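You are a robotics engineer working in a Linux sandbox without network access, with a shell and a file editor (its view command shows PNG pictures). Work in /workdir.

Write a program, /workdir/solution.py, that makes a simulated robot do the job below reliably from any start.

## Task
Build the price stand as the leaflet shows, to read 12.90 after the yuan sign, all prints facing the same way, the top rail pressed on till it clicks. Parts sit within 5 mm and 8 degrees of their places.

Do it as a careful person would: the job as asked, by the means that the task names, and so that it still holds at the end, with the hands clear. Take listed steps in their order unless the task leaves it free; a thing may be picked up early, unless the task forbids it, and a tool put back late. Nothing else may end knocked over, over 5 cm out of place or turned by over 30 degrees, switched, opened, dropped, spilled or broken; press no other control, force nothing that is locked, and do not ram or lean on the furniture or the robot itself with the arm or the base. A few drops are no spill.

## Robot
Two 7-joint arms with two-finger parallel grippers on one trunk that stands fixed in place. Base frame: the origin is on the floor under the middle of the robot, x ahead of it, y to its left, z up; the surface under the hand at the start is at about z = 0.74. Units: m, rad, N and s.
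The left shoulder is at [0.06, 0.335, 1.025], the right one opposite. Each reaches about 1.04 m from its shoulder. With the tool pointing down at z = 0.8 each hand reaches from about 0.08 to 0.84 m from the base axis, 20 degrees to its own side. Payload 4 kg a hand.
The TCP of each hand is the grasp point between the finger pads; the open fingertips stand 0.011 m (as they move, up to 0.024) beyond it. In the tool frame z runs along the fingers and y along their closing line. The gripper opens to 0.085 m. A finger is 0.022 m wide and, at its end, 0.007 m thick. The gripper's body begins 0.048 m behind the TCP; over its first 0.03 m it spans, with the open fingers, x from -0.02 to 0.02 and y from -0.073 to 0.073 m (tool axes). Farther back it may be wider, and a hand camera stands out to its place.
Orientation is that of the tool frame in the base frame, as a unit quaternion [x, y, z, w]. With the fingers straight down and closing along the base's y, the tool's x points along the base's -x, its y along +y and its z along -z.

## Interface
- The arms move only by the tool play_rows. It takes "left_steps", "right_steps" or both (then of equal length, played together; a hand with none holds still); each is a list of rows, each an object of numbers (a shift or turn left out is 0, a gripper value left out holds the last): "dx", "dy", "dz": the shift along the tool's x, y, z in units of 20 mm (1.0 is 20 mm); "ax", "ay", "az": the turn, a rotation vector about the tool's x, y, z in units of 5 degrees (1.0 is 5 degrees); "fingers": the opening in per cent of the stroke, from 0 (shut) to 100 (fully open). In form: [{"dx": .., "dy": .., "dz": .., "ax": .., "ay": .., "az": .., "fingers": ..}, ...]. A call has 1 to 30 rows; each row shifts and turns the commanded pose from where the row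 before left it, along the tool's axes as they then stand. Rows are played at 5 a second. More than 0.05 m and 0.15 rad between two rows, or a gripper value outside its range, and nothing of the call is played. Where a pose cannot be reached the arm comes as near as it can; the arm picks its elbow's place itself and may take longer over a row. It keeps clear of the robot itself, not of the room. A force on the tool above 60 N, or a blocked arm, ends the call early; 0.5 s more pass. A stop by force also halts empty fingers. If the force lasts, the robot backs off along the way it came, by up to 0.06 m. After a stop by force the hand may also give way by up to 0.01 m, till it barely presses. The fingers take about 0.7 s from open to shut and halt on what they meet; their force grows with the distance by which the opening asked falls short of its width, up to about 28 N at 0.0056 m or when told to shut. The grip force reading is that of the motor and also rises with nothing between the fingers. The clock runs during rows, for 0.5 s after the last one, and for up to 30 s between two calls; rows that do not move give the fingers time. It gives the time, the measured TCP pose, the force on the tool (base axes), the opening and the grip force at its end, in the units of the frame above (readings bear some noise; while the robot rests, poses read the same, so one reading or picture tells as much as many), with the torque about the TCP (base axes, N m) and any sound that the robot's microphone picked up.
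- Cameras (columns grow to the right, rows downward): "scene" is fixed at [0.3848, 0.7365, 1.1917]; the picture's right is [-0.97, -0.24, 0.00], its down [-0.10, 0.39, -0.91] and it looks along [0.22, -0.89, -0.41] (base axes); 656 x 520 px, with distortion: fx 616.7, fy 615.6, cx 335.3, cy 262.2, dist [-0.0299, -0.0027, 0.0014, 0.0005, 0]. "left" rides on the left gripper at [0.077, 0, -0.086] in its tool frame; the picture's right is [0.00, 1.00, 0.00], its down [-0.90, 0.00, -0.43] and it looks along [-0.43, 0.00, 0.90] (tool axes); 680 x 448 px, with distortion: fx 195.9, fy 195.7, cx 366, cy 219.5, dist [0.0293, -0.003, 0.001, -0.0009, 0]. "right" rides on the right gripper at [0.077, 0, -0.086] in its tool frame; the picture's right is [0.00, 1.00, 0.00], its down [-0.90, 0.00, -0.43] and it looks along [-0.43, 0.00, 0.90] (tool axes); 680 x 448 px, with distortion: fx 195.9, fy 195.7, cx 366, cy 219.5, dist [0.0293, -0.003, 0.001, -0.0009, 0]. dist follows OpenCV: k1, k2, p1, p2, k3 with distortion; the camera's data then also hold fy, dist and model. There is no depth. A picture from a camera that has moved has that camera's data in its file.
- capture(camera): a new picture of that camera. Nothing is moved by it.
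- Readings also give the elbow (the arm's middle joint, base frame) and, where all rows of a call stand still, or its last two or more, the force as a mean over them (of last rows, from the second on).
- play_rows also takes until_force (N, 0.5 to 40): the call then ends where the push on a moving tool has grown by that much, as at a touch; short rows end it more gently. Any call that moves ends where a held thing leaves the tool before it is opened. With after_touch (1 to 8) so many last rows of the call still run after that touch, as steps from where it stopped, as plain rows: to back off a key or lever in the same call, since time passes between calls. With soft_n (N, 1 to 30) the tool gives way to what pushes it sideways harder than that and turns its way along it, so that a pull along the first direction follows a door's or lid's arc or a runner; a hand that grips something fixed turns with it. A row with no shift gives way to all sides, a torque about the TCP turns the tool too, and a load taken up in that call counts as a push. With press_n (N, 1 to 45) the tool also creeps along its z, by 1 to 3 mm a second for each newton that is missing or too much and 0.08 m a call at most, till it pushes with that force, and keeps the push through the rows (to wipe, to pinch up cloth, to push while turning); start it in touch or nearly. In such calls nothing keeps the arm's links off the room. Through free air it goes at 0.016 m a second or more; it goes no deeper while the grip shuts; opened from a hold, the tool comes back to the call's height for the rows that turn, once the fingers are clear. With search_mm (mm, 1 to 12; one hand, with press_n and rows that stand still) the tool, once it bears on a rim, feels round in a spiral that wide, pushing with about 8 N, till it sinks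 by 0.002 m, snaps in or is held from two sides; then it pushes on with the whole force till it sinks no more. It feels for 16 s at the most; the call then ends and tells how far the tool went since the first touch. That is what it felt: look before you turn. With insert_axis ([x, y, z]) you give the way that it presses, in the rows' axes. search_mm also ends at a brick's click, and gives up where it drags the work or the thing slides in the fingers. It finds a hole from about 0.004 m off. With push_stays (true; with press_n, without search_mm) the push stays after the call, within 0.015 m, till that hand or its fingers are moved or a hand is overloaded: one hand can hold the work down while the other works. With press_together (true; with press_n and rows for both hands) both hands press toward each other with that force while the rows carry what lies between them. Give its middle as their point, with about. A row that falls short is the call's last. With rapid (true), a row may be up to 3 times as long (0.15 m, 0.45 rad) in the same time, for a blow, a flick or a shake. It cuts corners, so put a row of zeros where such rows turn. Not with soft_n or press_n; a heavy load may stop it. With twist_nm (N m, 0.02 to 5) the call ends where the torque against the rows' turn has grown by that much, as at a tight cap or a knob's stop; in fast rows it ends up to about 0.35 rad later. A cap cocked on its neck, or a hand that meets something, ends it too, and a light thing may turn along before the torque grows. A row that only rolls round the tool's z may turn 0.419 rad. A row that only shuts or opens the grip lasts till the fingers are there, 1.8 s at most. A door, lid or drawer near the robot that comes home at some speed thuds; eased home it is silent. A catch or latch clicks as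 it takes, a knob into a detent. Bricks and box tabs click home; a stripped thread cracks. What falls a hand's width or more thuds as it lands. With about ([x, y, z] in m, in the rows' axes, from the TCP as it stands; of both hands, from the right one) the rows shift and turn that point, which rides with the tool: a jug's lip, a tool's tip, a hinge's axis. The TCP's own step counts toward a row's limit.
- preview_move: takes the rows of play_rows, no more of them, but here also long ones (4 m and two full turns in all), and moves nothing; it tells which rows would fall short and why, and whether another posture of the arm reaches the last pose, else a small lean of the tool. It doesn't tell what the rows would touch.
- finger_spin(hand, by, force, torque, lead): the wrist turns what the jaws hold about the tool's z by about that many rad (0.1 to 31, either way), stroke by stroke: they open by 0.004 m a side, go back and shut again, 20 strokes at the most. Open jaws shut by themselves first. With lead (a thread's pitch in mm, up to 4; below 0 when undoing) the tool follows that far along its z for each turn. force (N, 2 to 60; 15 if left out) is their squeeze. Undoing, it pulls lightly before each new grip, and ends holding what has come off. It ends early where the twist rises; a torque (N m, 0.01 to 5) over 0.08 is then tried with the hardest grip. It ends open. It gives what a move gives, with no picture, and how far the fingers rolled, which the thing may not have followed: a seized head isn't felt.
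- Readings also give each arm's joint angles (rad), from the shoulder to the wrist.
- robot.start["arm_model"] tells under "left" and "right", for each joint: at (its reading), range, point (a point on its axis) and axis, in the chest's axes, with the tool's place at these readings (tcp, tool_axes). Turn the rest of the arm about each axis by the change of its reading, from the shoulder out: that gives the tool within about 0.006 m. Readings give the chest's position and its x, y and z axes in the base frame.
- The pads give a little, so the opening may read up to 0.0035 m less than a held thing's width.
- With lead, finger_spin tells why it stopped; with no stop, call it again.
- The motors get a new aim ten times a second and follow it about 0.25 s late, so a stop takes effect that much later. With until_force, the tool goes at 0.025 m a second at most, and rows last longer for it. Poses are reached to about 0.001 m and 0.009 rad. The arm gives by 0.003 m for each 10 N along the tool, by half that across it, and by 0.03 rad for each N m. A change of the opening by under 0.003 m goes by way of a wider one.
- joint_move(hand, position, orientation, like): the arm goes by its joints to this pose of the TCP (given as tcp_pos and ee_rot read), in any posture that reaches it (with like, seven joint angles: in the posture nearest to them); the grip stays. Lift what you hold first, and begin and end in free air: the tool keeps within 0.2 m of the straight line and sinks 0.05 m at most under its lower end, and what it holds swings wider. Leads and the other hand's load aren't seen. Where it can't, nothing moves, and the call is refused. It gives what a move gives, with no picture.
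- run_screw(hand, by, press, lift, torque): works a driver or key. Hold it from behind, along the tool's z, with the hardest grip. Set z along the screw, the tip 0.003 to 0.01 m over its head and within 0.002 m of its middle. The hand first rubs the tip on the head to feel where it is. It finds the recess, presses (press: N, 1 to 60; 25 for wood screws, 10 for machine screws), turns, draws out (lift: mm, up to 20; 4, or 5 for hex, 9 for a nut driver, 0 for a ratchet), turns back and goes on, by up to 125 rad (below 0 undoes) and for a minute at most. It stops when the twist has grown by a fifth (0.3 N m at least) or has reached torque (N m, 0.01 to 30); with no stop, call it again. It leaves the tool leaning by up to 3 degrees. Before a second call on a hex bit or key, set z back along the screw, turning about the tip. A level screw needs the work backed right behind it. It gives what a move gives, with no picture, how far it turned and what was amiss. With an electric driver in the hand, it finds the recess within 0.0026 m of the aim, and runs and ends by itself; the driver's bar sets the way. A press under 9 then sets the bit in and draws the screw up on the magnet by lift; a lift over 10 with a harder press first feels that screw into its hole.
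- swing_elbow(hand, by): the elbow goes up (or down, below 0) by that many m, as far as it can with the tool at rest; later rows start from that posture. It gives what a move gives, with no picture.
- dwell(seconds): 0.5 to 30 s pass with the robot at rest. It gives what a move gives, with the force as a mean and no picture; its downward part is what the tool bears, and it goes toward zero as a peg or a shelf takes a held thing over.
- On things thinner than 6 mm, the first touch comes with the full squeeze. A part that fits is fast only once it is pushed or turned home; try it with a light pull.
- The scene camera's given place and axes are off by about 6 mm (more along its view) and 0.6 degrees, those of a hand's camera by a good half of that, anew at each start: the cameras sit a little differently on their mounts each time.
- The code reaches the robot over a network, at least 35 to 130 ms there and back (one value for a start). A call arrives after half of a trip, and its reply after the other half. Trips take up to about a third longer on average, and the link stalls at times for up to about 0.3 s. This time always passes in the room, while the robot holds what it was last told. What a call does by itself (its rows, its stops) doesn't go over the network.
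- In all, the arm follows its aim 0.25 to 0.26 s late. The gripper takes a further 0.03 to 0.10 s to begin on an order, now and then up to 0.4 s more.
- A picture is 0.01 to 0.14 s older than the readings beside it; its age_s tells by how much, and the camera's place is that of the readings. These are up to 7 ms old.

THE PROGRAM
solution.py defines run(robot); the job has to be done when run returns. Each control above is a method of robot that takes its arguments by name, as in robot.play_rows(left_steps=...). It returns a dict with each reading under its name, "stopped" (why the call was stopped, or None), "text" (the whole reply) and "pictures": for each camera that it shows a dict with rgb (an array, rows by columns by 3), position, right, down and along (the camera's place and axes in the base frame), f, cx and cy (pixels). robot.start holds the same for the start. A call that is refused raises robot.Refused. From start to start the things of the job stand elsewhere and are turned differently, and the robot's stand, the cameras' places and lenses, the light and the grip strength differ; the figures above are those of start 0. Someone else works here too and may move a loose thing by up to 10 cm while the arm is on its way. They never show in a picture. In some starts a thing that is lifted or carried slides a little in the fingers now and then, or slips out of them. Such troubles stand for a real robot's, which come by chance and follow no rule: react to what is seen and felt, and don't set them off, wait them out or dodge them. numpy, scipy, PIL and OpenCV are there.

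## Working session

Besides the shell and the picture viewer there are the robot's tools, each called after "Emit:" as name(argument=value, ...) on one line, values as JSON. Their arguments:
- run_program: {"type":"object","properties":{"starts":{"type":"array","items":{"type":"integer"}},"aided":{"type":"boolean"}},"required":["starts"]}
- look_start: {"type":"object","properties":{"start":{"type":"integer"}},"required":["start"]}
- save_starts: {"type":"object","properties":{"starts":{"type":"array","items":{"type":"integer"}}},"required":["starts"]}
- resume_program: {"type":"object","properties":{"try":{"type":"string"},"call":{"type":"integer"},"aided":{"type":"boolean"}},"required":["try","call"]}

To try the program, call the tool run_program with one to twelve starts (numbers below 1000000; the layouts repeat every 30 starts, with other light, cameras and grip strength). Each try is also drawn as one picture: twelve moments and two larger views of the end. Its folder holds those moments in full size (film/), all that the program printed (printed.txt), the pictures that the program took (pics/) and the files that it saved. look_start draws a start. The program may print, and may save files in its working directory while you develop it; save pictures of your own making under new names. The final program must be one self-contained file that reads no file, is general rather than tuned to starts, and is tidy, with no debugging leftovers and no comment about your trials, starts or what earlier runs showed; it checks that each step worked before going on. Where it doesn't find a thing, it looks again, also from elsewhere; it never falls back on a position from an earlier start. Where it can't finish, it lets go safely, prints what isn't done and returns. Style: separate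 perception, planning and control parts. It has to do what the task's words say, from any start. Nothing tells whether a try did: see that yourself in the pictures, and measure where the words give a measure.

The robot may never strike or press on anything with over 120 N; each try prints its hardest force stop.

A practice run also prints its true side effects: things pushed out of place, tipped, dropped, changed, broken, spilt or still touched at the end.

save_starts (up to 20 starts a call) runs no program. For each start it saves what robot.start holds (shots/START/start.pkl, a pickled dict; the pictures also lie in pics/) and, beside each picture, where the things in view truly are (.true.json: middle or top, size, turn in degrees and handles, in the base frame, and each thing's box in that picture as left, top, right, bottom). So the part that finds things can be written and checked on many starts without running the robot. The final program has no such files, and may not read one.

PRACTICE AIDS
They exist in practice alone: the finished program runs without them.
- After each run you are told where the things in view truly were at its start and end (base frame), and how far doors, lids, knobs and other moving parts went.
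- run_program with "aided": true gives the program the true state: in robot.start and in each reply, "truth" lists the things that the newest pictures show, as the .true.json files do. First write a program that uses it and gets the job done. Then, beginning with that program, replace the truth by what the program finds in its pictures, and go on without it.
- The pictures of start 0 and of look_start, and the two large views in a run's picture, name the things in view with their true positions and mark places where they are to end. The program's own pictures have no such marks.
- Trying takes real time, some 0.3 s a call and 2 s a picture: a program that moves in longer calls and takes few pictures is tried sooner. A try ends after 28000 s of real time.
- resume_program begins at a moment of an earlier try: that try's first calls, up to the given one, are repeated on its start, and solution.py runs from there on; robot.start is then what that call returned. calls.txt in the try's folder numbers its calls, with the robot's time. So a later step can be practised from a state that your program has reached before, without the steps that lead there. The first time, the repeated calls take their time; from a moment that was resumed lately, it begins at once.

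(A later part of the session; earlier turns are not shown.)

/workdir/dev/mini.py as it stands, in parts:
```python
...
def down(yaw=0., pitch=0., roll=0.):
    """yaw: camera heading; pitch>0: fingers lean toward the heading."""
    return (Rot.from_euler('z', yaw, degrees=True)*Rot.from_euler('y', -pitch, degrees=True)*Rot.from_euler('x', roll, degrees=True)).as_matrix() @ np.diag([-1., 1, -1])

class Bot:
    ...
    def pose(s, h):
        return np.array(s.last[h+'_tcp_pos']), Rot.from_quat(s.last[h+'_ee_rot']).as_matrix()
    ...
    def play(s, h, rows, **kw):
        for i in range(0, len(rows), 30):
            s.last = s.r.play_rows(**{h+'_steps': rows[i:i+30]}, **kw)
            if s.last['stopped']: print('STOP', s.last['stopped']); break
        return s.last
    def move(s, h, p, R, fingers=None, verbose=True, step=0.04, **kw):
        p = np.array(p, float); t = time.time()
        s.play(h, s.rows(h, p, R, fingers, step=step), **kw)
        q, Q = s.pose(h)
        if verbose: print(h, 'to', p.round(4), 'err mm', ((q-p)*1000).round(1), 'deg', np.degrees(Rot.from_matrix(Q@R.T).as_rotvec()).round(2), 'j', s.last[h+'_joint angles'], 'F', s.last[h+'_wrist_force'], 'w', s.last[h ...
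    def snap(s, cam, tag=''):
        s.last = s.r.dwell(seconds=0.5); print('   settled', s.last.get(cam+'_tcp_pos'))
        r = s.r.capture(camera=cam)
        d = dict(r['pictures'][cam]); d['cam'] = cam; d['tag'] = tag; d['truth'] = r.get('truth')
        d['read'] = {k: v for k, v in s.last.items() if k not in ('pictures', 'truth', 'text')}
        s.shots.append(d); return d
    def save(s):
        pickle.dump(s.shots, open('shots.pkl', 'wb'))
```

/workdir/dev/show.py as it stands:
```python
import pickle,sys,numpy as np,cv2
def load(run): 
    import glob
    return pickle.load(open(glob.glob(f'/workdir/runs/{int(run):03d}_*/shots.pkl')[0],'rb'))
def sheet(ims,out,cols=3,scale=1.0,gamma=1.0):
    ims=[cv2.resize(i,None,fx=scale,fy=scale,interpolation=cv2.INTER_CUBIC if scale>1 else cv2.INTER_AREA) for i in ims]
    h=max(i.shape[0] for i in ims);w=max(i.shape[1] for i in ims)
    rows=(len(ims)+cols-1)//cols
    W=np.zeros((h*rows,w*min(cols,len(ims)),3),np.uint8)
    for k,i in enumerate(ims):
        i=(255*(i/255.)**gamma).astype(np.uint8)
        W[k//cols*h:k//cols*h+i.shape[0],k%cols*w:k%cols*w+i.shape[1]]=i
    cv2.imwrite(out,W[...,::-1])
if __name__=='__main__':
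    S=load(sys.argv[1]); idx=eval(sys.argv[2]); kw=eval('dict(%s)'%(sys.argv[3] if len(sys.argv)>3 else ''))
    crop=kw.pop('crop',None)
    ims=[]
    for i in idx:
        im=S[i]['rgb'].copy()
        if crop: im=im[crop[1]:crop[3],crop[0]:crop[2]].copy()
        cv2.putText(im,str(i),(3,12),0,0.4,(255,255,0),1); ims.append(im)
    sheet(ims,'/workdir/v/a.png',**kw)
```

View /workdir/v/a.png

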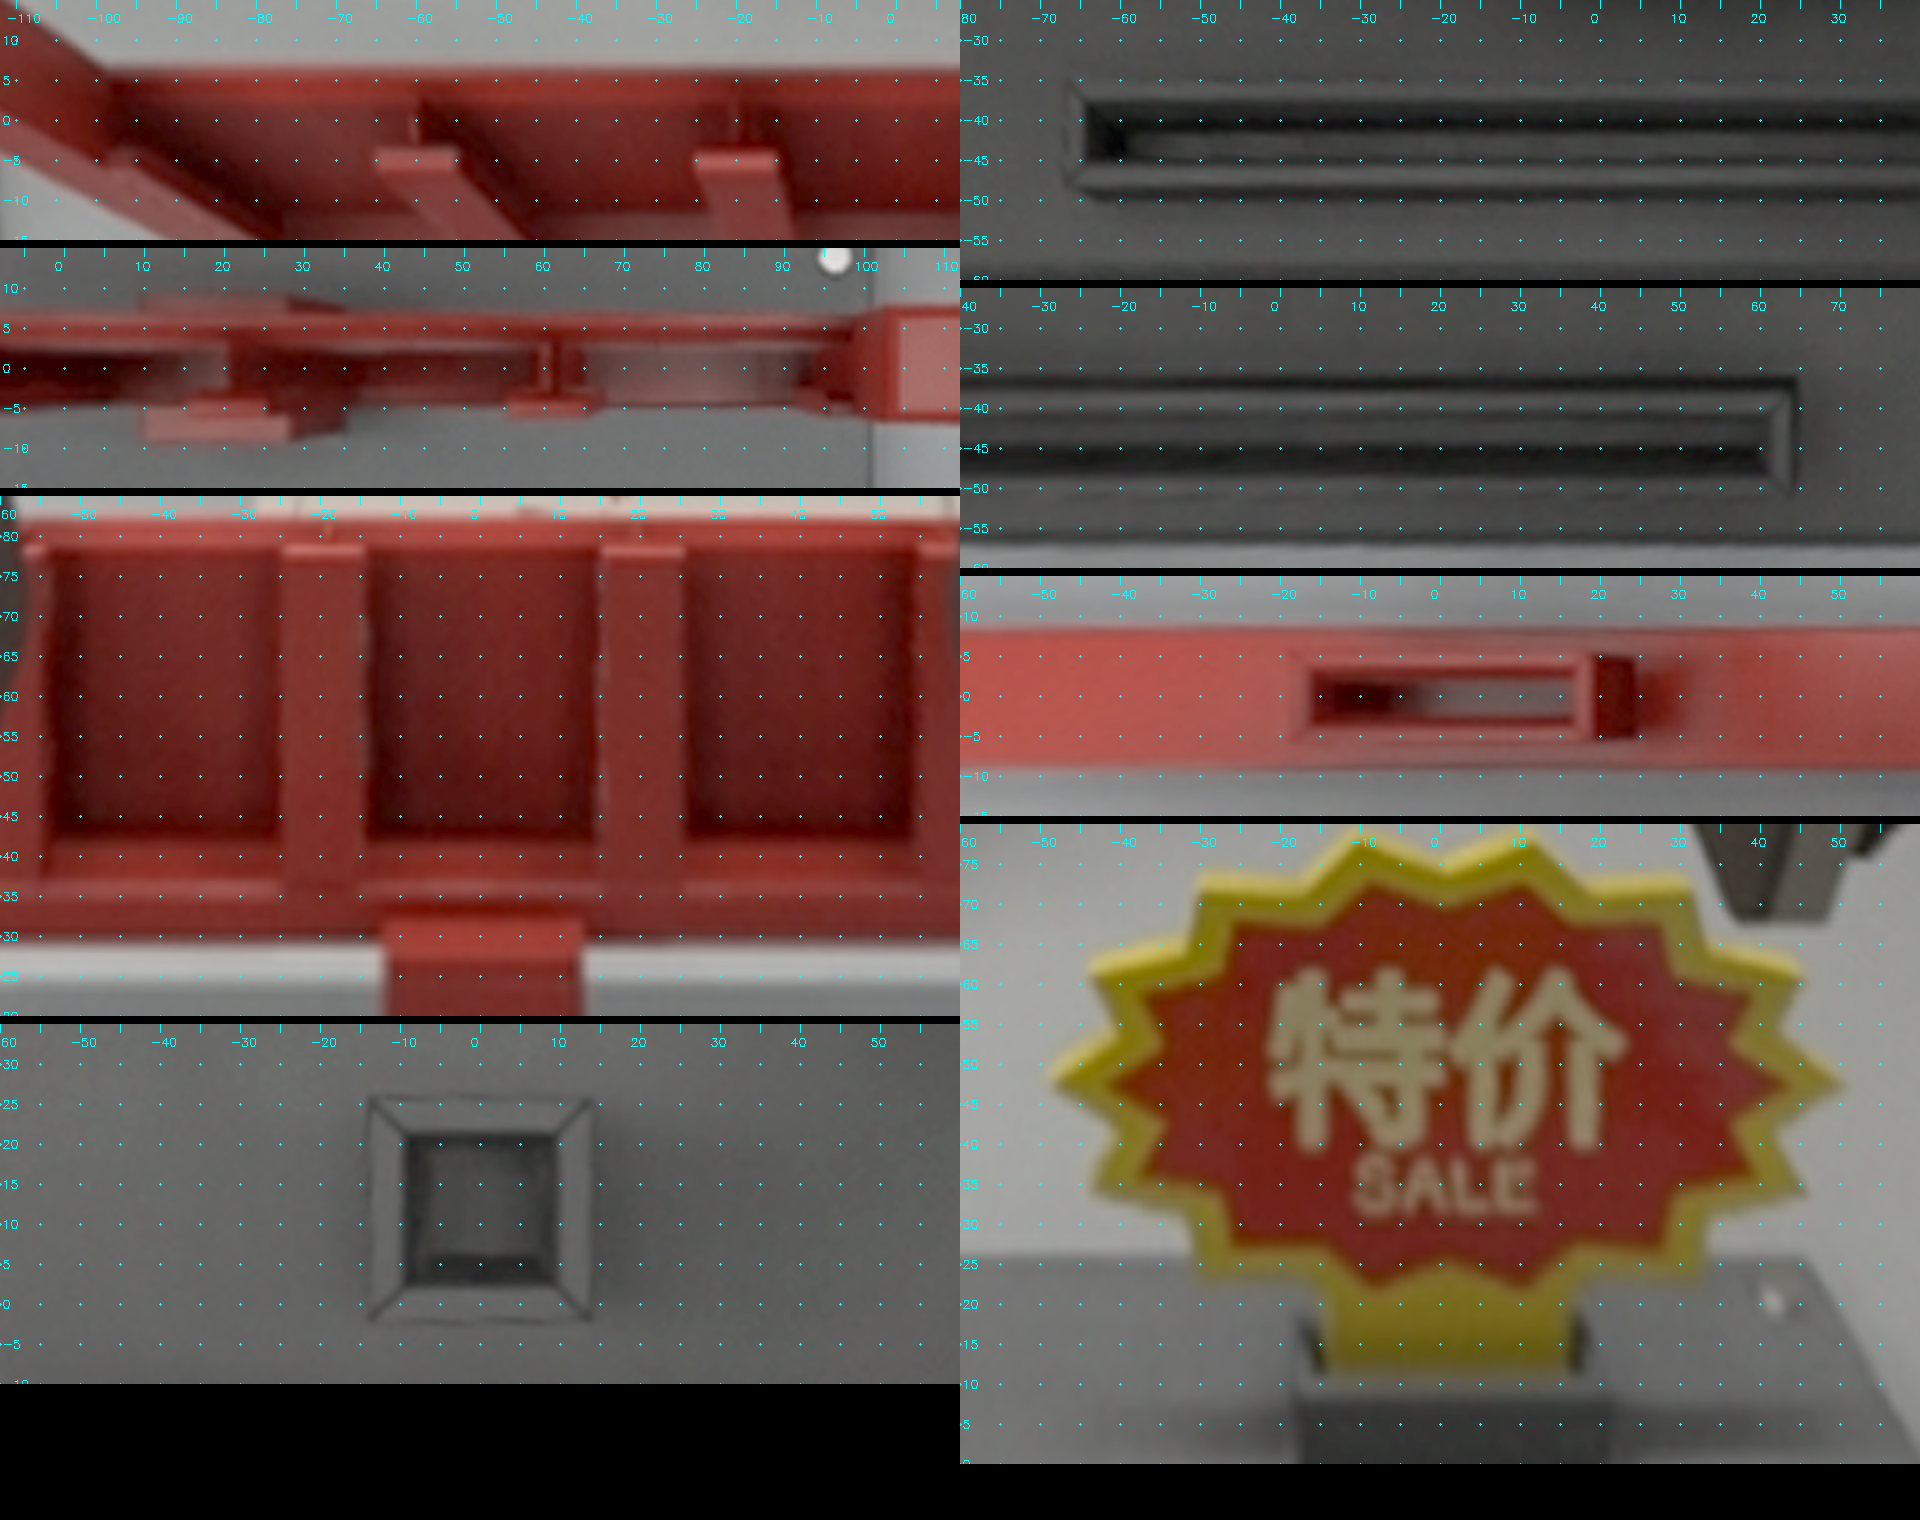

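```bash
cd /workdir; cat > dev/e2.py <<'E'
def run(robot):
    b = Bot(robot)
    np.set_printoptions(suppress=True, linewidth=200)
    h='left'
    b.move(h, [0.42,0.3,0.85], down(0))
    p0,R0=b.pose(h)
    def rep(tag):
        p,R=b.pose(h); print(tag, ((p-p0)*1000).round(1), np.degrees(Rot.from_matrix(R@R0.T).as_rotvec()).round(2), b.last[h+'_wrist_force'], b.last[h+'_gripper_width'], b.last['clock'], b.last['stopped'])
    def row(x=0,y=0,z=0,rx=0,ry=0,rz=0,**k): return dict(dx=-x/20,dy=y/20,dz=-z/20,ax=-rx/5,ay=ry/5,az=-rz/5,**k)
    for i in range(3): b.play(h,[row()]); rep('zero')
    for ax in 'xyz':
        for d in (.3,.3,.3,-.3,-.3,-.3,1,1,-1,-1):
            b.play(h,[row(**{ax:d})]); rep(f'{ax} {d}')
    for ax in ('rx','rz'):
        for d in (.2,.2,.2,-.2,-.2,-.2):
            b.play(h,[row(**{ax:d})]); rep(f'{ax} {d}')
    b.play(h,[row(z=-30)]); rep('down30'); b.play(h,[row()]); rep('zero'); b.play(h,[row(z=30)]); rep('up30');b.play(h,[row()]); rep('zero')
    for f in (60,35,20,8,0):
        b.play(h,[row(fingers=f)]); rep(f'f{f}'); b.snap(h)
    b.play(h,[row(z=-35)]*2); rep('down70')
    b.play(h,[row(z=-4)]*8, until_force=3); rep('touch'); print(b.last['text'][:200])
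    b.play(h,[row()]); rep('zero')
    b.play(h,[row(z=-1)]); rep('-1')
    b.play(h,[row(z=-1)]); rep('-1')
    b.play(h,[row(z=10)]); rep('+10')
    b.play(h,[row(z=-1)]*16, until_force=3); rep('touch slow')
    b.play(h,[row()]*5, press_n=10); rep('press10'); print(b.last['text'][:200])
    b.play(h,[row()]); rep('zero')
    b.play(h,[row(z=10)]); rep('+10')
    b.play(h,[row()]*10, press_n=6, soft_n=1); rep('press6 soft')
    b.play(h,[row(z=10)]); rep('+10')
    b.play(h,[row()]*5, press_n=8, search_mm=3); rep('search'); print(b.last['text'][:400])
    b.play(h,[row(z=30)]); rep('+30')
    b.save()
E
cat dev/mini.py dev/e2.py > solution.py
```

```text
(no output)
```

Emit:
run_program(starts=[4], aided=true)

```text
start 4: the program ran to its end; ended at 83 s after 79 calls; force stops 0; side effects: none; picture: runs/006_start4/film.png
truly, at the start (base frame, m): price stand foot middle [0.623, 0.017, 0.766], turned -86.0 degrees; square pole middle [0.555, 0.17, 0.788], turned -90.0 degrees; figure cassette middle [0.74, 0.26, 0.796], turned -90.0 degrees; yuan sign tile middle [0.55, -0.26, 0.777], turned -90.0 degrees; figure one tile middle [0.7, -0.14, 0.777], turned -90.0 degrees; figure two tile middle [0.625, -0.2, 0.777], turned -90.0 degrees; figure nine tile middle [0.55, -0.14, 0.777], turned -90.0 degrees; figure nought tile middle [0.625, -0.14, 0.777], turned -90.0 degrees; sale star middle [0.701, -0.245, 0.784], turned -90.0 degrees; name plate middle [0.555, 0.29, 0.764], turned -90.0 degrees; top rail middle [0.446, 0.035, 0.752], turned -104.0 degrees; figure five tile middle [0.55, -0.2, 0.777], turned -90.0 degrees; figure seven tile middle [0.625, -0.26, 0.777], turned -90.0 degrees; cup price ticket middle [0.645, 0.46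, 0.767], turned -180.0 degrees; price stand leaflet middle [0.899, 0.093, 0.873], turned -95.0 degrees; shelf divider middle [0.665, 0.505, 0.791], turned 0.0 degrees
truly, at the end (base frame, m): price stand foot middle [0.623, 0.017, 0.766], turned -86.0 degrees; square pole middle [0.555, 0.17, 0.788], turned -90.0 degrees; figure cassette middle [0.74, 0.26, 0.796], turned -90.0 degrees; yuan sign tile middle [0.55, -0.26, 0.777], turned -90.0 degrees; figure one tile middle [0.7, -0.14, 0.777], turned -90.0 degrees; figure two tile middle [0.625, -0.2, 0.777], turned -90.0 degrees; figure nine tile middle [0.55, -0.14, 0.777], turned -90.0 degrees; figure nought tile middle [0.625, -0.14, 0.777], turned -90.0 degrees; sale star middle [0.701, -0.245, 0.784], turned -90.0 degrees; name plate middle [0.555, 0.29, 0.764], turned -90.0 degrees; top rail middle [0.446, 0.035, 0.752], turned -104.0 degrees; figure five tile middle [0.55, -0.2, 0.777], turned -90.0 degrees; figure seven tile middle [0.625, -0.26, 0.777], turned -90.0 degrees; cup price ticket middle [0.645, 0.46, 0.767], turned -180.0 degrees; shelf divider middle [0.665, 0.505, 0.791], turned 0.0 degrees; shelf divider middle [0.665, 0.55, 0.791], turned 0.0 degrees
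  0.11 -0.  ] [-0.8, 0.8, 0.5] 0.0002 50.8 None
STOP stopped in row 6 (left hand): the force on the tool changed by as much as was asked; the commanded pose now lies on the row's line, as far along as the tool got
touch [ -0.6  -1.  -86.4] [ 0.11  0.11 -0.  ] [0.0, -1.1, 0.8] 0.0002 52.5 stopped in row 6 (left hand): the force on the tool changed by as much as was asked; the commanded pose now lies on the row's line, as far along as the tool got
clock: 52.5
left_tcp_pos: [0.4196, 0.2992, 0.764]
left_ee_rot: [0.0, 1.0, 0.0, -0.001]
left_wrist_force: [0.0, -1.1, 0.8]
left_wrist_torque: [0.0, 0.01, 0.01]
left_gripper_width: 0.0002
left_finger_fo
zero [ -0.3  -0.9 -86.4] [0.11 0.   0.  ] [0.6, -0.3, 1.1] 0.0002 53.3 None
-1 [ -0.3  -0.9 -86.4] [0.11 0.   0.  ] [0.4, 0.4, 1.9] 0.0002 54.0 None
-1 [ -0.3  -0.9 -86.5] [0. 0. 0.] [-1.3, -1.2, 4.2] 0.0002 54.9 None
+10 [ -0.4   0.2 -79.3] [0.11 0.   0.11] [-0.1, -0.1, 0.6] 0.0002 55.7 None
STOP stopped in row 11 (left hand): the force on the tool changed by as much as was asked; the commanded pose now lies on the row's line, as far along as the tool got
touch slow [ -0.2  -0.6 -86.5] [0.11 0.   0.  ] [1.0, 1.2, 0.3] 0.0002 58.4 stopped in row 11 (left hand): the force on the tool changed by as much as was asked; the commanded pose now lies on the row's line, as far along as the tool got
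press10 [ -0.2  -0.6 -86.6] [0. 0. 0.] [-1.6, -1.4, 9.4] 0.0002 60.0 None
clock: 60.0
left_tcp_pos: [0.42, 0.2996, 0.7638]
left_ee_rot: [0.0, 1.0, -0.001, 0.0]
left_wrist_force: [-1.6, -1.4, 9.4]
left_mean force: [-2.02, -1.1, 9.98]
left_wrist_torque: [-0.03, 0.07, 0.02]
le
zero [ -0.2  -0.6 -86.6] [0.11 0.   0.  ] [-1.4, -1.2, 10.4] 0.0002 60.7 None
+10 [  0.3  -0.4 -80.7] [0.11 0.   0.  ] [0.1, 0.6, -0.1] 0.0002 61.5 None
press6 soft [ -0.6  -0.7 -86.6] [0.11 0.   0.  ] [-0.6, 1.1, 4.9] 0.0002 64.0 None
+10 [ -0.5  -0.7 -79.1] [0.11 0.   0.  ] [0.3, -1.2, -0.3] 0.0002 64.8 None
search [ -2.5   2.8 -86.6] [-0.11  0.12  1.03] [-4.1, -2.1, 9.3] 0.0002 82.4 None
clock: 82.4
left_tcp_pos: [0.4177, 0.303, 0.7638]
left_ee_rot: [-0.009, 1.0, -0.002, -0.001]
left_wrist_force: [-4.1, -2.1, 9.3]
left_mean force: [-0.32, -0.62, 7.79]
left_wrist_torque: [-0.03, 0.05, -0.05]
left_gripper_width: 0.0002
left_finger_force: 27.9
left_joint angles: [-0.361, 0.73, -0.607, 2.133, 0.834, 0.534, 2.246]
left_elbow: [0.3152, 0.434, 1.342]
right_tcp_pos: [0.4933, -0.2278, 0.99
+30 [ -2.    4.3 -58.9] [-0.11  0.11 -0.  ] [-0.1, -0.2, -0.1] 0.0002 83.1 None
```

```bash
cd /workdir; head -52 runs/006_start4/printed.txt | cut -c1-120
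```

```text
left to [0.42 0.3  0.85] err mm [0.2 0.2 0.4] deg [-0.11  0.    0.  ] j [-0.503, 0.564, -0.812, 2.051, 0.588, 0.77, 2.47
zero [ 0.5 -0.4  0.5] [0.11 0.   0.  ] [-0.9, -0.3, 0.6] 0.0852 2.6 None
zero [ 0.4 -0.4  0.4] [0.11 0.   0.  ] [-0.4, -0.1, -0.1] 0.0852 3.4 None
zero [ 0.4 -0.4  0.4] [0.11 0.   0.  ] [0.4, 0.2, 0.1] 0.0852 4.1 None
x 0.3 [ 0.4 -0.4  0.4] [0.11 0.   0.  ] [-0.2, 0.3, -0.5] 0.0852 4.9 None
x 0.3 [ 0.4 -0.4  0.4] [0.11 0.   0.  ] [0.7, -0.5, -0.3] 0.0852 5.6 None
x 0.3 [ 0.4 -0.4  0.4] [0.11 0.   0.  ] [0.2, 0.3, -1.0] 0.0852 6.4 None
x -0.3 [ 0.4 -0.4  0.4] [0.11 0.   0.  ] [-0.7, -1.0, -0.5] 0.0852 7.2 None
x -0.3 [ 0.4 -0.4  0.4] [0.11 0.   0.  ] [-0.1, 0.5, -0.3] 0.0852 7.9 None
x -0.3 [-0.5 -0.7  0.6] [0.11 0.   0.  ] [0.2, 0.8, -0.1] 0.0852 8.7 None
x 1 [ 0.6 -0.8  0.6] [0.11 0.   0.11] [-0.1, 0.1, -0.1] 0.0852 9.4 None
x 1 [ 1.5 -0.6  0.3] [0.11 0.   0.  ] [0.5, -0.4, 0.0] 0.0852 10.2 None
x -1 [ 0.3 -0.7 -0.6] [0.11 0.   0.  ] [0.3, 0.1, 0.4] 0.0852 10.9 None
x -1 [-0.4 -0.7 -0.6] [0.11 0.   0.  ] [0.0, 0.5, -0.3] 0.0852 11.7 None
y 0.3 [-0.4 -0.7 -0.6] [0.11 0.   0.  ] [-0.5, -0.8, 0.1] 0.0852 12.4 None
y 0.3 [-0.8  0.3 -0.7] [0.11 0.   0.11] [-0.6, 0.7, 0.4] 0.0852 13.2 None
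y 0.3 [-0.8  0.3 -0.6] [0.11 0.   0.  ] [-0.4, 0.1, -0.2] 0.0852 14.0 None
y -0.3 [-0.8  0.2 -0.6] [0.11 0.   0.  ] [0.4, -0.7, 0.0] 0.0852 14.7 None
y -0.3 [-0.8  0.2 -0.6] [0.11 0.   0.  ] [-0.1, -0.2, -0.7] 0.0852 15.5 None
y -0.3 [-0.8  0.2 -0.6] [0.11 0.   0.  ] [0.7, -0.1, -0.4] 0.0852 16.2 None
y 1 [-0.4  0.4  0.5] [0.11 0.   0.11] [-0.4, -0.2, 0.5] 0.0852 17.0 None
y 1 [-0.4  1.1  0.6] [0.11 0.   0.11] [-0.2, 0.8, -0.9] 0.0852 17.8 None
y -1 [-0.4  1.   0.6] [0.11 0.   0.  ] [-0.2, 0.0, 0.1] 0.0852 18.5 None
y -1 [-0.5 -0.1 -0.6] [0.11 0.   0.  ] [-0.5, 1.5, -0.2] 0.0852 19.3 None
z 0.3 [-0.4 -0.1 -0.5] [0.11 0.   0.  ] [-0.4, 0.6, 0.4] 0.0852 20.0 None
z 0.3 [-0.4 -0.1 -0.5] [0.11 0.   0.  ] [0.1, -0.1, 0.9] 0.0852 20.8 None
z 0.3 [-0.2  0.1  0.5] [0.11 0.   0.11] [0.2, -0.2, -0.6] 0.0852 21.5 None
z -0.3 [-0.3  0.   0.4] [0.11 0.   0.  ] [-0.2, -0.1, 0.0] 0.0852 22.3 None
z -0.3 [-0.6 -0.3 -0.5] [0.11 0.   0.  ] [-0.6, 0.7, -1.4] 0.0852 23.1 None
z -0.3 [-0.6 -0.2 -0.4] [0.11 0.   0.  ] [0.8, -0.4, -0.1] 0.0852 23.8 None
z 1 [-0.1 -1.1  0.5] [0.11 0.   0.  ] [-0.5, -0.2, 0.7] 0.0852 24.6 None
z 1 [-0.3  0.   1.6] [0.11 0.   0.11] [0.0, -0.1, -0.7] 0.0852 25.3 None
z -1 [-0.4  0.1  0.5] [0.11 0.   0.  ] [-0.9, -0.4, -0.3] 0.0852 26.1 None
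z -1 [-0.3 -1.2 -0.5] [0.11 0.   0.  ] [-0.2, -0.7, -0.4] 0.0852 26.8 None
rx 0.2 [-0.2 -1.1 -0.4] [0.11 0.   0.  ] [0.3, -0.3, 0.0] 0.0852 27.6 None
rx 0.2 [-0.8 -1.1 -0.4] [ 0.57  0.11 -0.  ] [-0.1, -0.6, -0.3] 0.0852 28.4 None
rx 0.2 [-0.8 -1.  -0.3] [ 0.57  0.11 -0.  ] [1.0, -0.5, -0.5] 0.0852 29.1 None
rx -0.2 [-0.8 -1.  -0.3] [ 0.57  0.11 -0.  ] [0.3, 1.0, 0.6] 0.0852 29.9 None
rx -0.2 [-0.9 -1.1 -0.5] [ 0.57  0.11 -0.  ] [0.2, 0.1, 0.9] 0.0852 30.6 None
rx -0.2 [-0.9 -1.  -0.6] [0.11 0.   0.  ] [0.8, -0.1, 0.4] 0.0852 31.4 None
rz 0.2 [ 0.  -0.6 -0.5] [0.11 0.   0.  ] [0.1, 0.0, -0.3] 0.0852 32.1 None
rz 0.2 [-0.1  0.4 -0.5] [0.11 0.   0.57] [-0.2, 0.3, 0.1] 0.0852 32.9 None
rz 0.2 [ 0.   0.3 -0.5] [0.11 0.   0.46] [-0.8, -0.4, -0.1] 0.0852 33.6 None
rz -0.2 [ 0.   0.3 -0.5] [0.11 0.   0.46] [0.6, 0.3, 0.3] 0.0852 34.4 None
rz -0.2 [ 0.   0.2 -0.4] [0.11 0.   0.11] [-0.7, 1.0, 0.2] 0.0852 35.4 None
rz -0.2 [-0.1  0.3 -0.6] [0.11 0.   0.  ] [-0.6, 0.3, 0.2] 0.0852 36.1 None
down30 [ -0.4  -1.3 -30.4] [ 0.11  0.11 -0.  ] [0.4, 0.2, -0.9] 0.0852 36.9 None
zero [ -0.4  -0.8 -30.5] [0.11 0.   0.  ] [0.1, -0.4, 0.6] 0.0852 37.6 None
up30 [-0.6 -0.4  1. ] [ 0.23 -0.11  0.  ] [-0.4, 0.5, -0.3] 0.0852 38.4 None
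zero [-0.4 -0.8  0.7] [0.11 0.   0.  ] [0.6, -0.6, 0.6] 0.0852 39.1 None
f60 [-0.5 -0.8  0.7] [0.11 0.   0.  ] [0.1, -0.5, -0.4] 0.0515 40.3 None
   settled [0.4198, 0.2994, 0.8511]
```

```bash
cd /workdir; cat > dev/e3.py <<'E'
def run(robot):
    b = Bot(robot)
    np.set_printoptions(suppress=True, linewidth=200)
    TR={t['name']:t for t in robot.start['truth']}
    def row(z=0,**k): return dict(dz=-z/20,**k)
    def rep(h,tag):
        p,R=b.pose(h); L=b.last
        extra=[l for l in L['text'].split('\n') if not l.startswith(('left','right','chest','clock'))]
        print(' ',tag,(p*1000).round(1),L[h+'_wrist_force'],L[h+'_wrist_torque'],L[h+'_gripper_width'],L['clock'],[e[:110] for e in extra])
    def go(h,p,R,f=None): b.move(h,p,R,f,verbose=False)
    def fine(h,p,R):
        for i in range(5):
            go(h,p,R); q,Q=b.pose(h)
            if np.linalg.norm((q-p)[:2])<.0005 and Rot.from_matrix(Q@R.T).magnitude()<.006: break
    def pick(h,p,yaw,op=30,lift=0.1):
        p=np.array(p); q,_=b.pose(h); go(h,[p[0],p[1],max(q[2],.95)],down(yaw),op); fine(h,p+[0,0,.04],down(yaw)); b.snap(h,'pre'); go(h,p,down(yaw))
        b.play(h,[dict(fingers=0)]); rep(h,'grip'); b.snap(h,'grip')
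        b.play(h,[row(5)]*6); rep(h,'lift'); go(h,p+[0,0,lift],down(yaw)); b.snap(h,'lifted')
    def put(h,p,yaw,depth,op=30,F=10,safe=.95):
        p=np.array(p); o='left' if h=='right' else 'right'
        q,R=b.pose(h); go(h,[q[0],q[1],safe],R); go(h,[p[0],p[1],safe],down(yaw)); fine(h,p+[0,0,.004],down(yaw)); rep(h,'hover'); b.snap(h,'hover'); b.snap(o,'obs')
        b.last=b.r.play_rows(**{h+'_steps':[row(-2)]*int((depth*1000+12)/2)},until_force=4); rep(h,'touch')
        if b.pose(h)[0][2]>p[2]-.004:
            b.last=b.r.play_rows(**{h+'_steps':[row()]*5},press_n=F,search_mm=3); rep(h,'search')
        b.last=b.r.play_rows(**{h+'_steps':[row()]*12},press_n=F,soft_n=2); rep(h,'press')
        print('   depth',(p[2]-b.pose(h)[0][2])*1000)
        b.play(h,[row(2)]); b.play(h,[dict(fingers=op)]); q,R=b.pose(h); go(h,q+[0,0,.05],R); b.snap(h,'after'); b.snap(o,'obs after')
        q,R=b.pose(h); go(h,[q[0],q[1],safe],R)
    fy=-86.2; Rf=Rot.from_euler('z',fy,degrees=True).as_matrix(); F0=np.array([.623,.017,.74])
    def at(x,y,z): return F0+Rf@np.array([x,y,z])/1000
    go('right',[.45,-.08,.88],down(25,30))
    print('plate'); pick('left',[.555,.29,.790],90); put('left',at(0,-42,25+44),fy+180,.012)
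    print('pole'); pick('left',[.555,.17,.829],90,45); put('left',at(0,12,52+83),fy+180,.04,45)
    print('cass'); pick('left',[.745,.26,.824],90); put('left',at(0,17,101+77),fy+180,.03)
    go('right',[.45,-.3,1.0],down(0)); go('left',[.42,.2,1.],down(0)); go('left',[.47,.07,.96],down(-15,35))
    ztop=101-25+78.5
    for k,(x,y) in enumerate([(.55,-.26),(.7,-.14),(.625,-.2),(.55,-.14),(.625,-.14)]):
        print('tile',k); pick('right',[x,y,.817],-90); put('right',at((k-2)*40,12,ztop+71),fy,.045,safe=1.01,F=5)
    go('right',[.45,-.3,1.0],down(0)); go('left',[.446,.035,1.0],down(76))
    print('rail'); pick('left',[.446,.035,.766],76,50); go('left',[.446,.035,1.0],down(76)); put('left',at(0,12,101-25+99+26),fy+180,.012,50,F=25,safe=1.0)
    go('left',[.42,.2,1.],down(0)); go('left',[.47,.07,.99],down(-15,35))
    print('star'); pick('right',[.7005,-.245,.824],-90); put('right',at(0,12,101-25+99+16+78),fy,.014,safe=1.05,F=5)
    b.snap('scene'); b.save()
E
sed -i "s/; print('   settled', s.last.get(cam+'_tcp_pos'))//" dev/mini.py; cat dev/mini.py dev/e3.py > solution.py
```

```text
(no output)
```

Emit:
run_program(starts=[4], aided=true)

```text
start 4: the program ran to its end; ended at 416 s after 362 calls; force stops 0; side effects: none; picture: runs/007_start4/film.png
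truly, at the start (base frame, m): price stand foot middle [0.623, 0.017, 0.766], turned -86.0 degrees; square pole middle [0.555, 0.17, 0.788], turned -90.0 degrees; figure cassette middle [0.74, 0.26, 0.796], turned -90.0 degrees; yuan sign tile middle [0.55, -0.26, 0.777], turned -90.0 degrees; figure one tile middle [0.7, -0.14, 0.777], turned -90.0 degrees; figure two tile middle [0.625, -0.2, 0.777], turned -90.0 degrees; figure nine tile middle [0.55, -0.14, 0.777], turned -90.0 degrees; figure nought tile middle [0.625, -0.14, 0.777], turned -90.0 degrees; sale star middle [0.701, -0.245, 0.784], turned -90.0 degrees; name plate middle [0.555, 0.29, 0.764], turned -90.0 degrees; top rail middle [0.446, 0.035, 0.752], turned -104.0 degrees; figure five tile middle [0.55, -0.2, 0.777], turned -90.0 degrees; figure seven tile middle [0.625, -0.26, 0.777], turned -90.0 degrees; cup price ticket middle [0.645, 0.46, 0.767], turned -180.0 degrees; price stand leaflet middle [0.899, 0.093, 0.873], turned -95.0 degrees; shelf divider middle [0.665, 0.505, 0.791], turned 0.0 degrees
truly, at the end (base frame, m): price stand foot middle [0.623, 0.017, 0.766], turned -86.0 degrees; square pole middle [0.634, 0.018, 0.8], turned -86.0 degrees; figure cassette middle [0.635, 0.018, 0.864], turned -86.0 degrees; yuan sign tile middle [0.622, 0.075, 0.789], turned -86.0 degrees; figure one tile middle [0.632, 0.058, 0.882], turned -86.0 degrees; figure two tile middle [0.635, 0.017, 0.882], turned -86.0 degrees; figure nine tile middle [0.637, -0.022, 0.882], turned -86.0 degrees; figure nought tile middle [0.64, -0.062, 0.882], turned -86.0 degrees; sale star middle [0.634, 0.018, 0.956], turned -86.0 degrees; name plate middle [0.58, 0.015, 0.776], turned -87.0 degrees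; top rail middle [0.635, 0.018, 0.918], turned -86.0 degrees; price stand leaflet middle [0.899, 0.093, 0.873], turned -95.0 degrees; figure five tile middle [0.55, -0.2, 0.777], turned -90.0 degrees; figure seven tile middle [0.625, -0.26, 0.777], turned -90.0 degrees
 [0.1, 0.5, 0.7] [0.01, -0.01, -0.02] 0.0048 247.9 ['stopped in row 26 (right hand): the force on the tool changed by as much as was asked; the commanded pose now ']
  press [635.5  17.9 923.1] [-0.8, 1.1, 5.7] [0.01, 0.06, -0.01] 0.0048 250.9 []
   depth 42.39999999999999
tile 3
  grip [ 549.5 -139.3  815.9] [0.6, 0.4, 0.5] [0.04, -0.02, 0.05] 0.0048 266.5 []
  lift [ 549.6 -140.4  847. ] [0.0, 0.7, -0.8] [0.02, 0.05, 0.01] 0.0048 269.4 []
  hover [637.7 -22.  969.2] [0.7, -0.4, 0.0] [-0.03, -0.01, 0.02] 0.0048 276.1 []
  touch [637.3 -20.8 920.8] [-0.8, 0.4, 0.5] [0.04, -0.03, 0.02] 0.0048 284.3 ['stopped in row 27 (right hand): the force on the tool changed by as much as was asked; the commanded pose now ']
  press [637.4 -21.1 920.5] [0.5, -1.0, 4.3] [0.05, 0.02, -0.02] 0.0048 287.2 []
   depth 45.00000000000004
tile 4
  grip [ 624.2 -140.9  816.9] [1.0, 0.4, 0.4] [0.01, -0.09, -0.03] 0.0053 302.0 []
  lift [ 625.9 -140.2  846.4] [0.1, 0.3, 0.1] [0.03, -0.01, -0.01] 0.0048 304.9 []
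  hover [640.4 -61.8 969.6] [0.4, 0.1, 0.7] [-0.02, -0.07, 0.0] 0.0048 313.5 []
  touch [640.2 -63.  921.1] [-0.2, -0.6, 1.2] [-0.01, 0.01, -0.02] 0.0048 321.7 ['stopped in row 27 (right hand): the force on the tool changed by as much as was asked; the commanded pose now ']
  press [640.7 -63.4 920.5] [0.2, -2.1, 4.6] [0.04, 0.06, 0.0] 0.0048 324.6 []
   depth 45.00000000000004
rail
  grip [445.6  34.7 766.3] [0.3, 1.0, -0.5] [-0.06, 0.02, -0.01] 0.0199 344.2 []
  lift [445.4  35.  796.1] [-0.4, 0.0, 0.2] [0.01, 0.03, -0.01] 0.0199 347.1 []
  hover [634.9  17.4 945.6] [0.2, -0.6, -0.3] [0.01, 0.0, -0.03] 0.0196 354.6 []
  touch [634.5  17.9 932.3] [0.5, 0.3, 1.0] [-0.03, 0.0, -0.01] 0.0196 359.3 ['heard: snap', 'stopped in row 10 (left hand): the force on the tool changed by as much as was asked; the commanded pose now l']
  press [636.2  16.1 931.9] [-0.8, 0.9, 23.7] [0.03, 0.06, 0.0] 0.0196 362.3 []
   depth 9.100000000000108
star
  grip [ 700.9 -245.5  822.3] [-1.2, -0.4, 0.6] [0.0, 0.13, -0.02] 0.0032 383.6 []
  lift [ 700.4 -244.3  854.9] [0.2, 0.5, -0.3] [-0.01, -0.01, 0.03] 0.0032 386.5 []
  hover [ 634.9   17.6 1013.8] [-0.1, 0.3, 1.3] [-0.02, 0.02, -0.01] 0.0032 399.1 []
  touch [634.3  17.6 994.2] [0.7, -0.5, 1.2] [-0.04, 0.02, 0.04] 0.0032 404.5 ['stopped in row 13 (right hand): the force on the tool changed by as much as was asked; the commanded pose now ']
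  press [634.3  17.7 994.1] [0.2, 0.1, 5.9] [-0.1, 0.03, 0.02] 0.0032 407.4 []
   depth 14.899999999999913
```

```bash
cd /workdir; sed 's/stopped in row \([0-9]*\) ([a-z]* hand): the force on the tool changed.*/FORCE \1/' runs/007_start4/printed.txt | cut -c1-230
```

```text
plate
  grip [554.5 290.3 788.2] [2.0, -0.3, 0.7] [-0.02, -0.06, 0.09] 0.0039 12.9 []
  lift [554.7 290.5 818.7] [0.4, -0.8, 0.1] [0.0, 0.02, 0.0] 0.0039 15.8 []
  hover [580.9  15.  813. ] [-0.1, -0.5, -0.4] [0.0, 0.03, -0.01] 0.0039 25.7 []
  touch [580.6  14.4 807.8] [-1.0, -0.4, 0.9] [0.02, 0.07, 0.04] 0.0039 29.6 ['FORCE 6
  search [580.   15.1 799.9] [-1.2, -2.2, 8.2] [-0.02, 0.04, 0.35] 0.0039 47.4 ['the left tool went since the first touch: [-0.0002, 0.0003, -0.0002]']
  press [579.7  15.1 799.8] [-0.9, -1.8, 9.3] [-0.13, 0.05, 0.36] 0.0039 50.4 []
   depth 9.199999999999985
pole
  grip [555.4 169.7 830.4] [-0.4, -0.5, -0.8] [0.01, 0.01, -0.05] 0.0161 62.7 []
  lift [556.  169.8 860.3] [0.2, -0.9, -0.6] [0.02, 0.02, -0.01] 0.0161 65.6 []
  hover [635.6  17.7 878.6] [0.2, 0.1, -0.2] [0.03, -0.01, 0.03] 0.0161 74.0 []
  touch [635.2  17.6 848.8] [-2.6, -0.4, -0.6] [-0.07, 0.16, -0.03] 0.0161 80.0 ['FORCE 16
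  press [634.6  17.4 842.2] [-1.3, -0.5, 8.4] [-0.01, 0.08, -0.03] 0.0161 82.9 []
   depth 32.800000000000054
cass
  grip [745.1 262.4 822.8] [0.6, -1.1, 0.1] [-0.03, -0.01, 0.0] 0.0037 98.1 []
  lift [744.2 262.1 854.9] [-0.2, -0.8, -0.5] [-0.01, 0.04, 0.0] 0.0037 101.0 []
  hover [639.5  17.8 921.8] [0.4, -0.1, 0.7] [-0.01, -0.01, -0.04] 0.0037 109.9 []
  touch [640.4  18.  919. ] [0.1, 0.1, 0.1] [0.0, 0.03, -0.02] 0.0037 113.3 ['FORCE 3
  search [640.7  21.4 890.8] [-0.8, -0.5, 1.0] [0.04, 0.07, -0.01] 0.0037 120.0 ['the left tool went since the first touch: [0.0002, 0.0036, -0.028]', 'stopped in row 5 (left hand): it sank and bears again, or is held from two sid
  press [640.6  21.  890.6] [-1.6, 1.2, 9.7] [0.13, 0.09, -0.03] 0.0037 122.9 []
   depth 27.39999999999998
tile 0
  grip [ 549.7 -259.9  816.3] [0.8, -0.1, 0.4] [0.02, -0.02, 0.03] 0.0047 146.7 []
  lift [ 550.6 -260.3  846.7] [0.5, 0.2, -0.6] [0.02, 0.02, 0.02] 0.0047 149.6 []
  hover [619.3  71.3 988.8] [-0.2, 1.0, -1.4] [-0.01, 0.0, 0.0] 0.0047 159.7 []
  touch [621.3  72.  931.2] [0.0, 0.8, 0.3] [0.0, -0.02, 0.03] 0.0047 168.1 []
  press [620.9  73.8 915.8] [-0.3, 1.9, 4.1] [0.08, 0.02, 0.02] 0.0047 171.0 []
   depth 49.700000000000074
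tile 1
  grip [ 700.4 -139.4  817.1] [-0.4, 0.2, 0.1] [0.03, 0.02, -0.03] 0.0047 185.9 []
  lift [ 699.  -139.2  847. ] [0.1, -0.4, -1.0] [0.0, -0.01, 0.02] 0.0047 188.8 []
  hover [632.3  56.5 969.8] [-0.1, 0.5, -0.1] [-0.03, -0.02, -0.02] 0.0047 202.8 []
  touch [632.8  57.7 922.2] [-0.3, -0.2, 1.2] [0.0, -0.03, 0.01] 0.0047 211.1 ['FORCE 28
  press [633.   58.2 921.8] [-0.4, 1.7, 5.6] [-0.1, -0.03, -0.01] 0.0047 214.1 []
   depth 43.700000000000074
tile 2
  grip [ 624.  -199.3  818.6] [0.4, 0.4, 0.4] [-0.01, -0.01, 0.02] 0.0048 230.0 []
  lift [ 624.2 -199.3  847.1] [-0.4, 0.6, -0.3] [0.0, -0.01, 0.0] 0.0048 232.9 []
  hover [635.1  17.7 969.5] [0.1, -0.1, -1.2] [-0.01, -0.02, 0.02] 0.0048 239.9 []
  touch [635.4  17.6 923.3] [0.1, 0.5, 0.7] [0.01, -0.01, -0.02] 0.0048 247.9 ['FORCE 26
  press [635.5  17.9 923.1] [-0.8, 1.1, 5.7] [0.01, 0.06, -0.01] 0.0048 250.9 []
   depth 42.39999999999999
tile 3
  grip [ 549.5 -139.3  815.9] [0.6, 0.4, 0.5] [0.04, -0.02, 0.05] 0.0048 266.5 []
  lift [ 549.6 -140.4  847. ] [0.0, 0.7, -0.8] [0.02, 0.05, 0.01] 0.0048 269.4 []
  hover [637.7 -22.  969.2] [0.7, -0.4, 0.0] [-0.03, -0.01, 0.02] 0.0048 276.1 []
  touch [637.3 -20.8 920.8] [-0.8, 0.4, 0.5] [0.04, -0.03, 0.02] 0.0048 284.3 ['FORCE 27
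  press [637.4 -21.1 920.5] [0.5, -1.0, 4.3] [0.05, 0.02, -0.02] 0.0048 287.2 []
   depth 45.00000000000004
tile 4
  grip [ 624.2 -140.9  816.9] [1.0, 0.4, 0.4] [0.01, -0.09, -0.03] 0.0053 302.0 []
  lift [ 625.9 -140.2  846.4] [0.1, 0.3, 0.1] [0.03, -0.01, -0.01] 0.0048 304.9 []
  hover [640.4 -61.8 969.6] [0.4, 0.1, 0.7] [-0.02, -0.07, 0.0] 0.0048 313.5 []
  touch [640.2 -63.  921.1] [-0.2, -0.6, 1.2] [-0.01, 0.01, -0.02] 0.0048 321.7 ['FORCE 27
  press [640.7 -63.4 920.5] [0.2, -2.1, 4.6] [0.04, 0.06, 0.0] 0.0048 324.6 []
   depth 45.00000000000004
rail
  grip [445.6  34.7 766.3] [0.3, 1.0, -0.5] [-0.06, 0.02, -0.01] 0.0199 344.2 []
  lift [445.4  35.  796.1] [-0.4, 0.0, 0.2] [0.01, 0.03, -0.01] 0.0199 347.1 []
  hover [634.9  17.4 945.6] [0.2, -0.6, -0.3] [0.01, 0.0, -0.03] 0.0196 354.6 []
  touch [634.5  17.9 932.3] [0.5, 0.3, 1.0] [-0.03, 0.0, -0.01] 0.0196 359.3 ['heard: snap', 'FORCE 10
  press [636.2  16.1 931.9] [-0.8, 0.9, 23.7] [0.03, 0.06, 0.0] 0.0196 362.3 []
   depth 9.100000000000108
star
  grip [ 700.9 -245.5  822.3] [-1.2, -0.4, 0.6] [0.0, 0.13, -0.02] 0.0032 383.6 []
  lift [ 700.4 -244.3  854.9] [0.2, 0.5, -0.3] [-0.01, -0.01, 0.03] 0.0032 386.5 []
  hover [ 634.9   17.6 1013.8] [-0.1, 0.3, 1.3] [-0.02, 0.02, -0.01] 0.0032 399.1 []
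  touch [634.3  17.6 994.2] [0.7, -0.5, 1.2] [-0.04, 0.02, 0.04] 0.0032 404.5 ['FORCE 13
  press [634.3  17.7 994.1] [0.2, 0.1, 5.9] [-0.1, 0.03, 0.02] 0.0032 407.4 []
   depth 14.899999999999913
```

View /workdir/runs/007_start4/film.png

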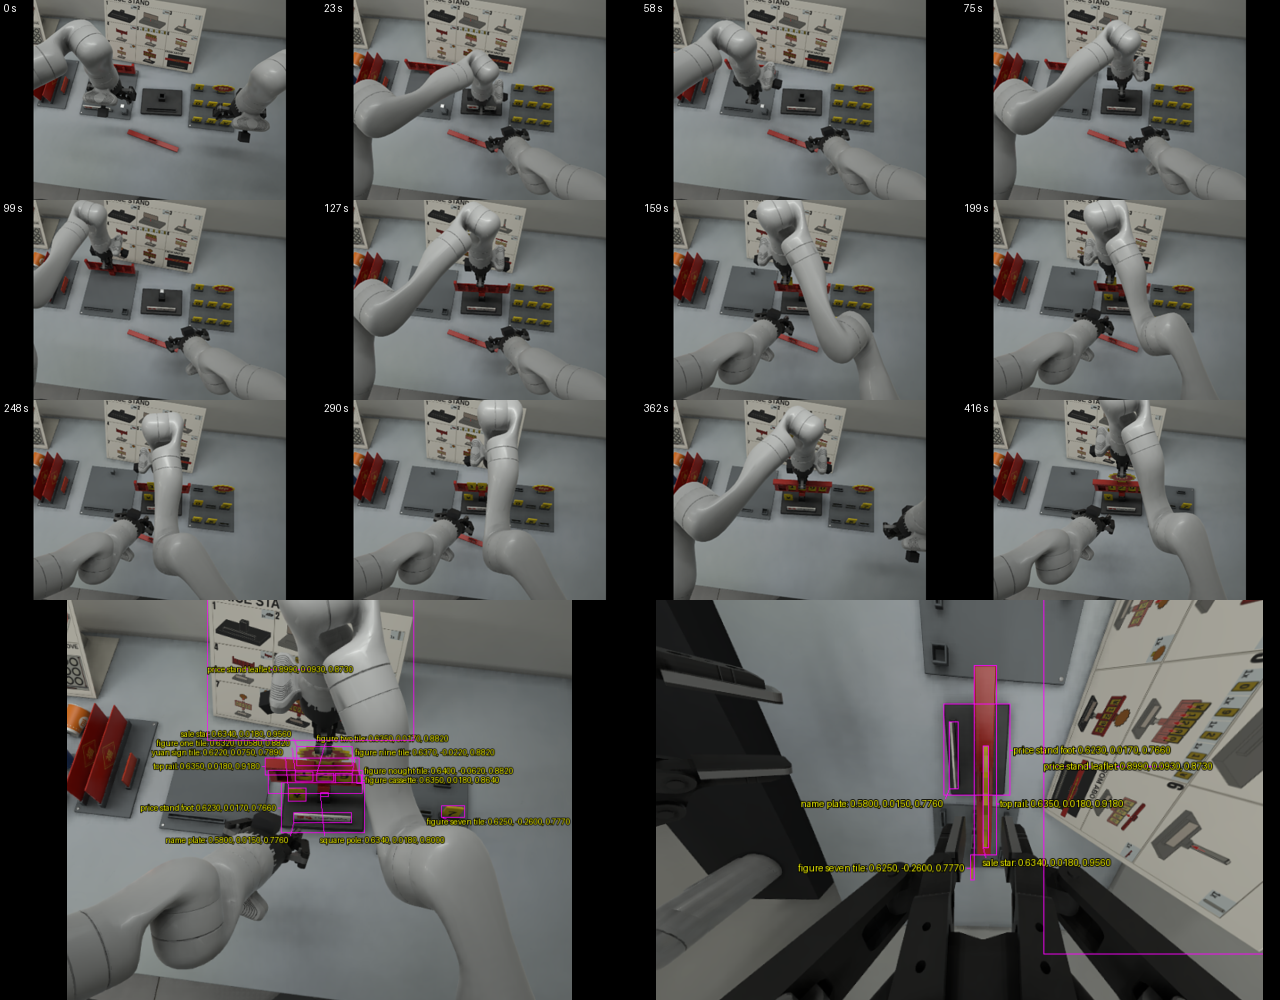

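```bash
cd /workdir; python3 - <<'E'
import sys; sys.path.insert(0,'dev')
from show import *
S=load(7); print([(i,s['cam'][0],s['tag']) for i,s in enumerate(S) if s['tag'] in('hover',)])
for i in (24,31):
    print(S[i]['read']['right_joint angles'],S[i]['read']['right_elbow'],S[i]['read']['right_ee_rot'],S[i]['read']['left_elbow'],S[i]['read']['left_tcp_pos'])
E
python3 dev/show.py 7 '[3,10,17,31,59,66,4,11,18,32,62,67]' 'gamma=0.7,crop=(206,60,526,330),cols=6,scale=1.0'
```

```text
[(3, 'l', 'hover'), (10, 'l', 'hover'), (17, 'l', 'hover'), (24, 'r', 'hover'), (31, 'r', 'hover'), (38, 'r', 'hover'), (45, 'r', 'hover'), (52, 'r', 'hover'), (59, 'l', 'hover'), (66, 'r', 'hover')]
[0.618, 1.192, -0.536, 0.021, 0.531, 1.915, 1.005] [0.3826, -0.108, 1.1814] [0.684, 0.729, 0.009, 0.002] [0.1609, 0.298, 1.4319] [0.4718, 0.0729, 0.9619]
[0.62, 1.192, 1.028, 0.047, -1.014, 1.923, 1.056] [0.3844, -0.1112, 1.1734] [0.685, 0.728, 0.001, 0.0] [0.1609, 0.298, 1.4319] [0.4718, 0.0729, 0.9619]
```

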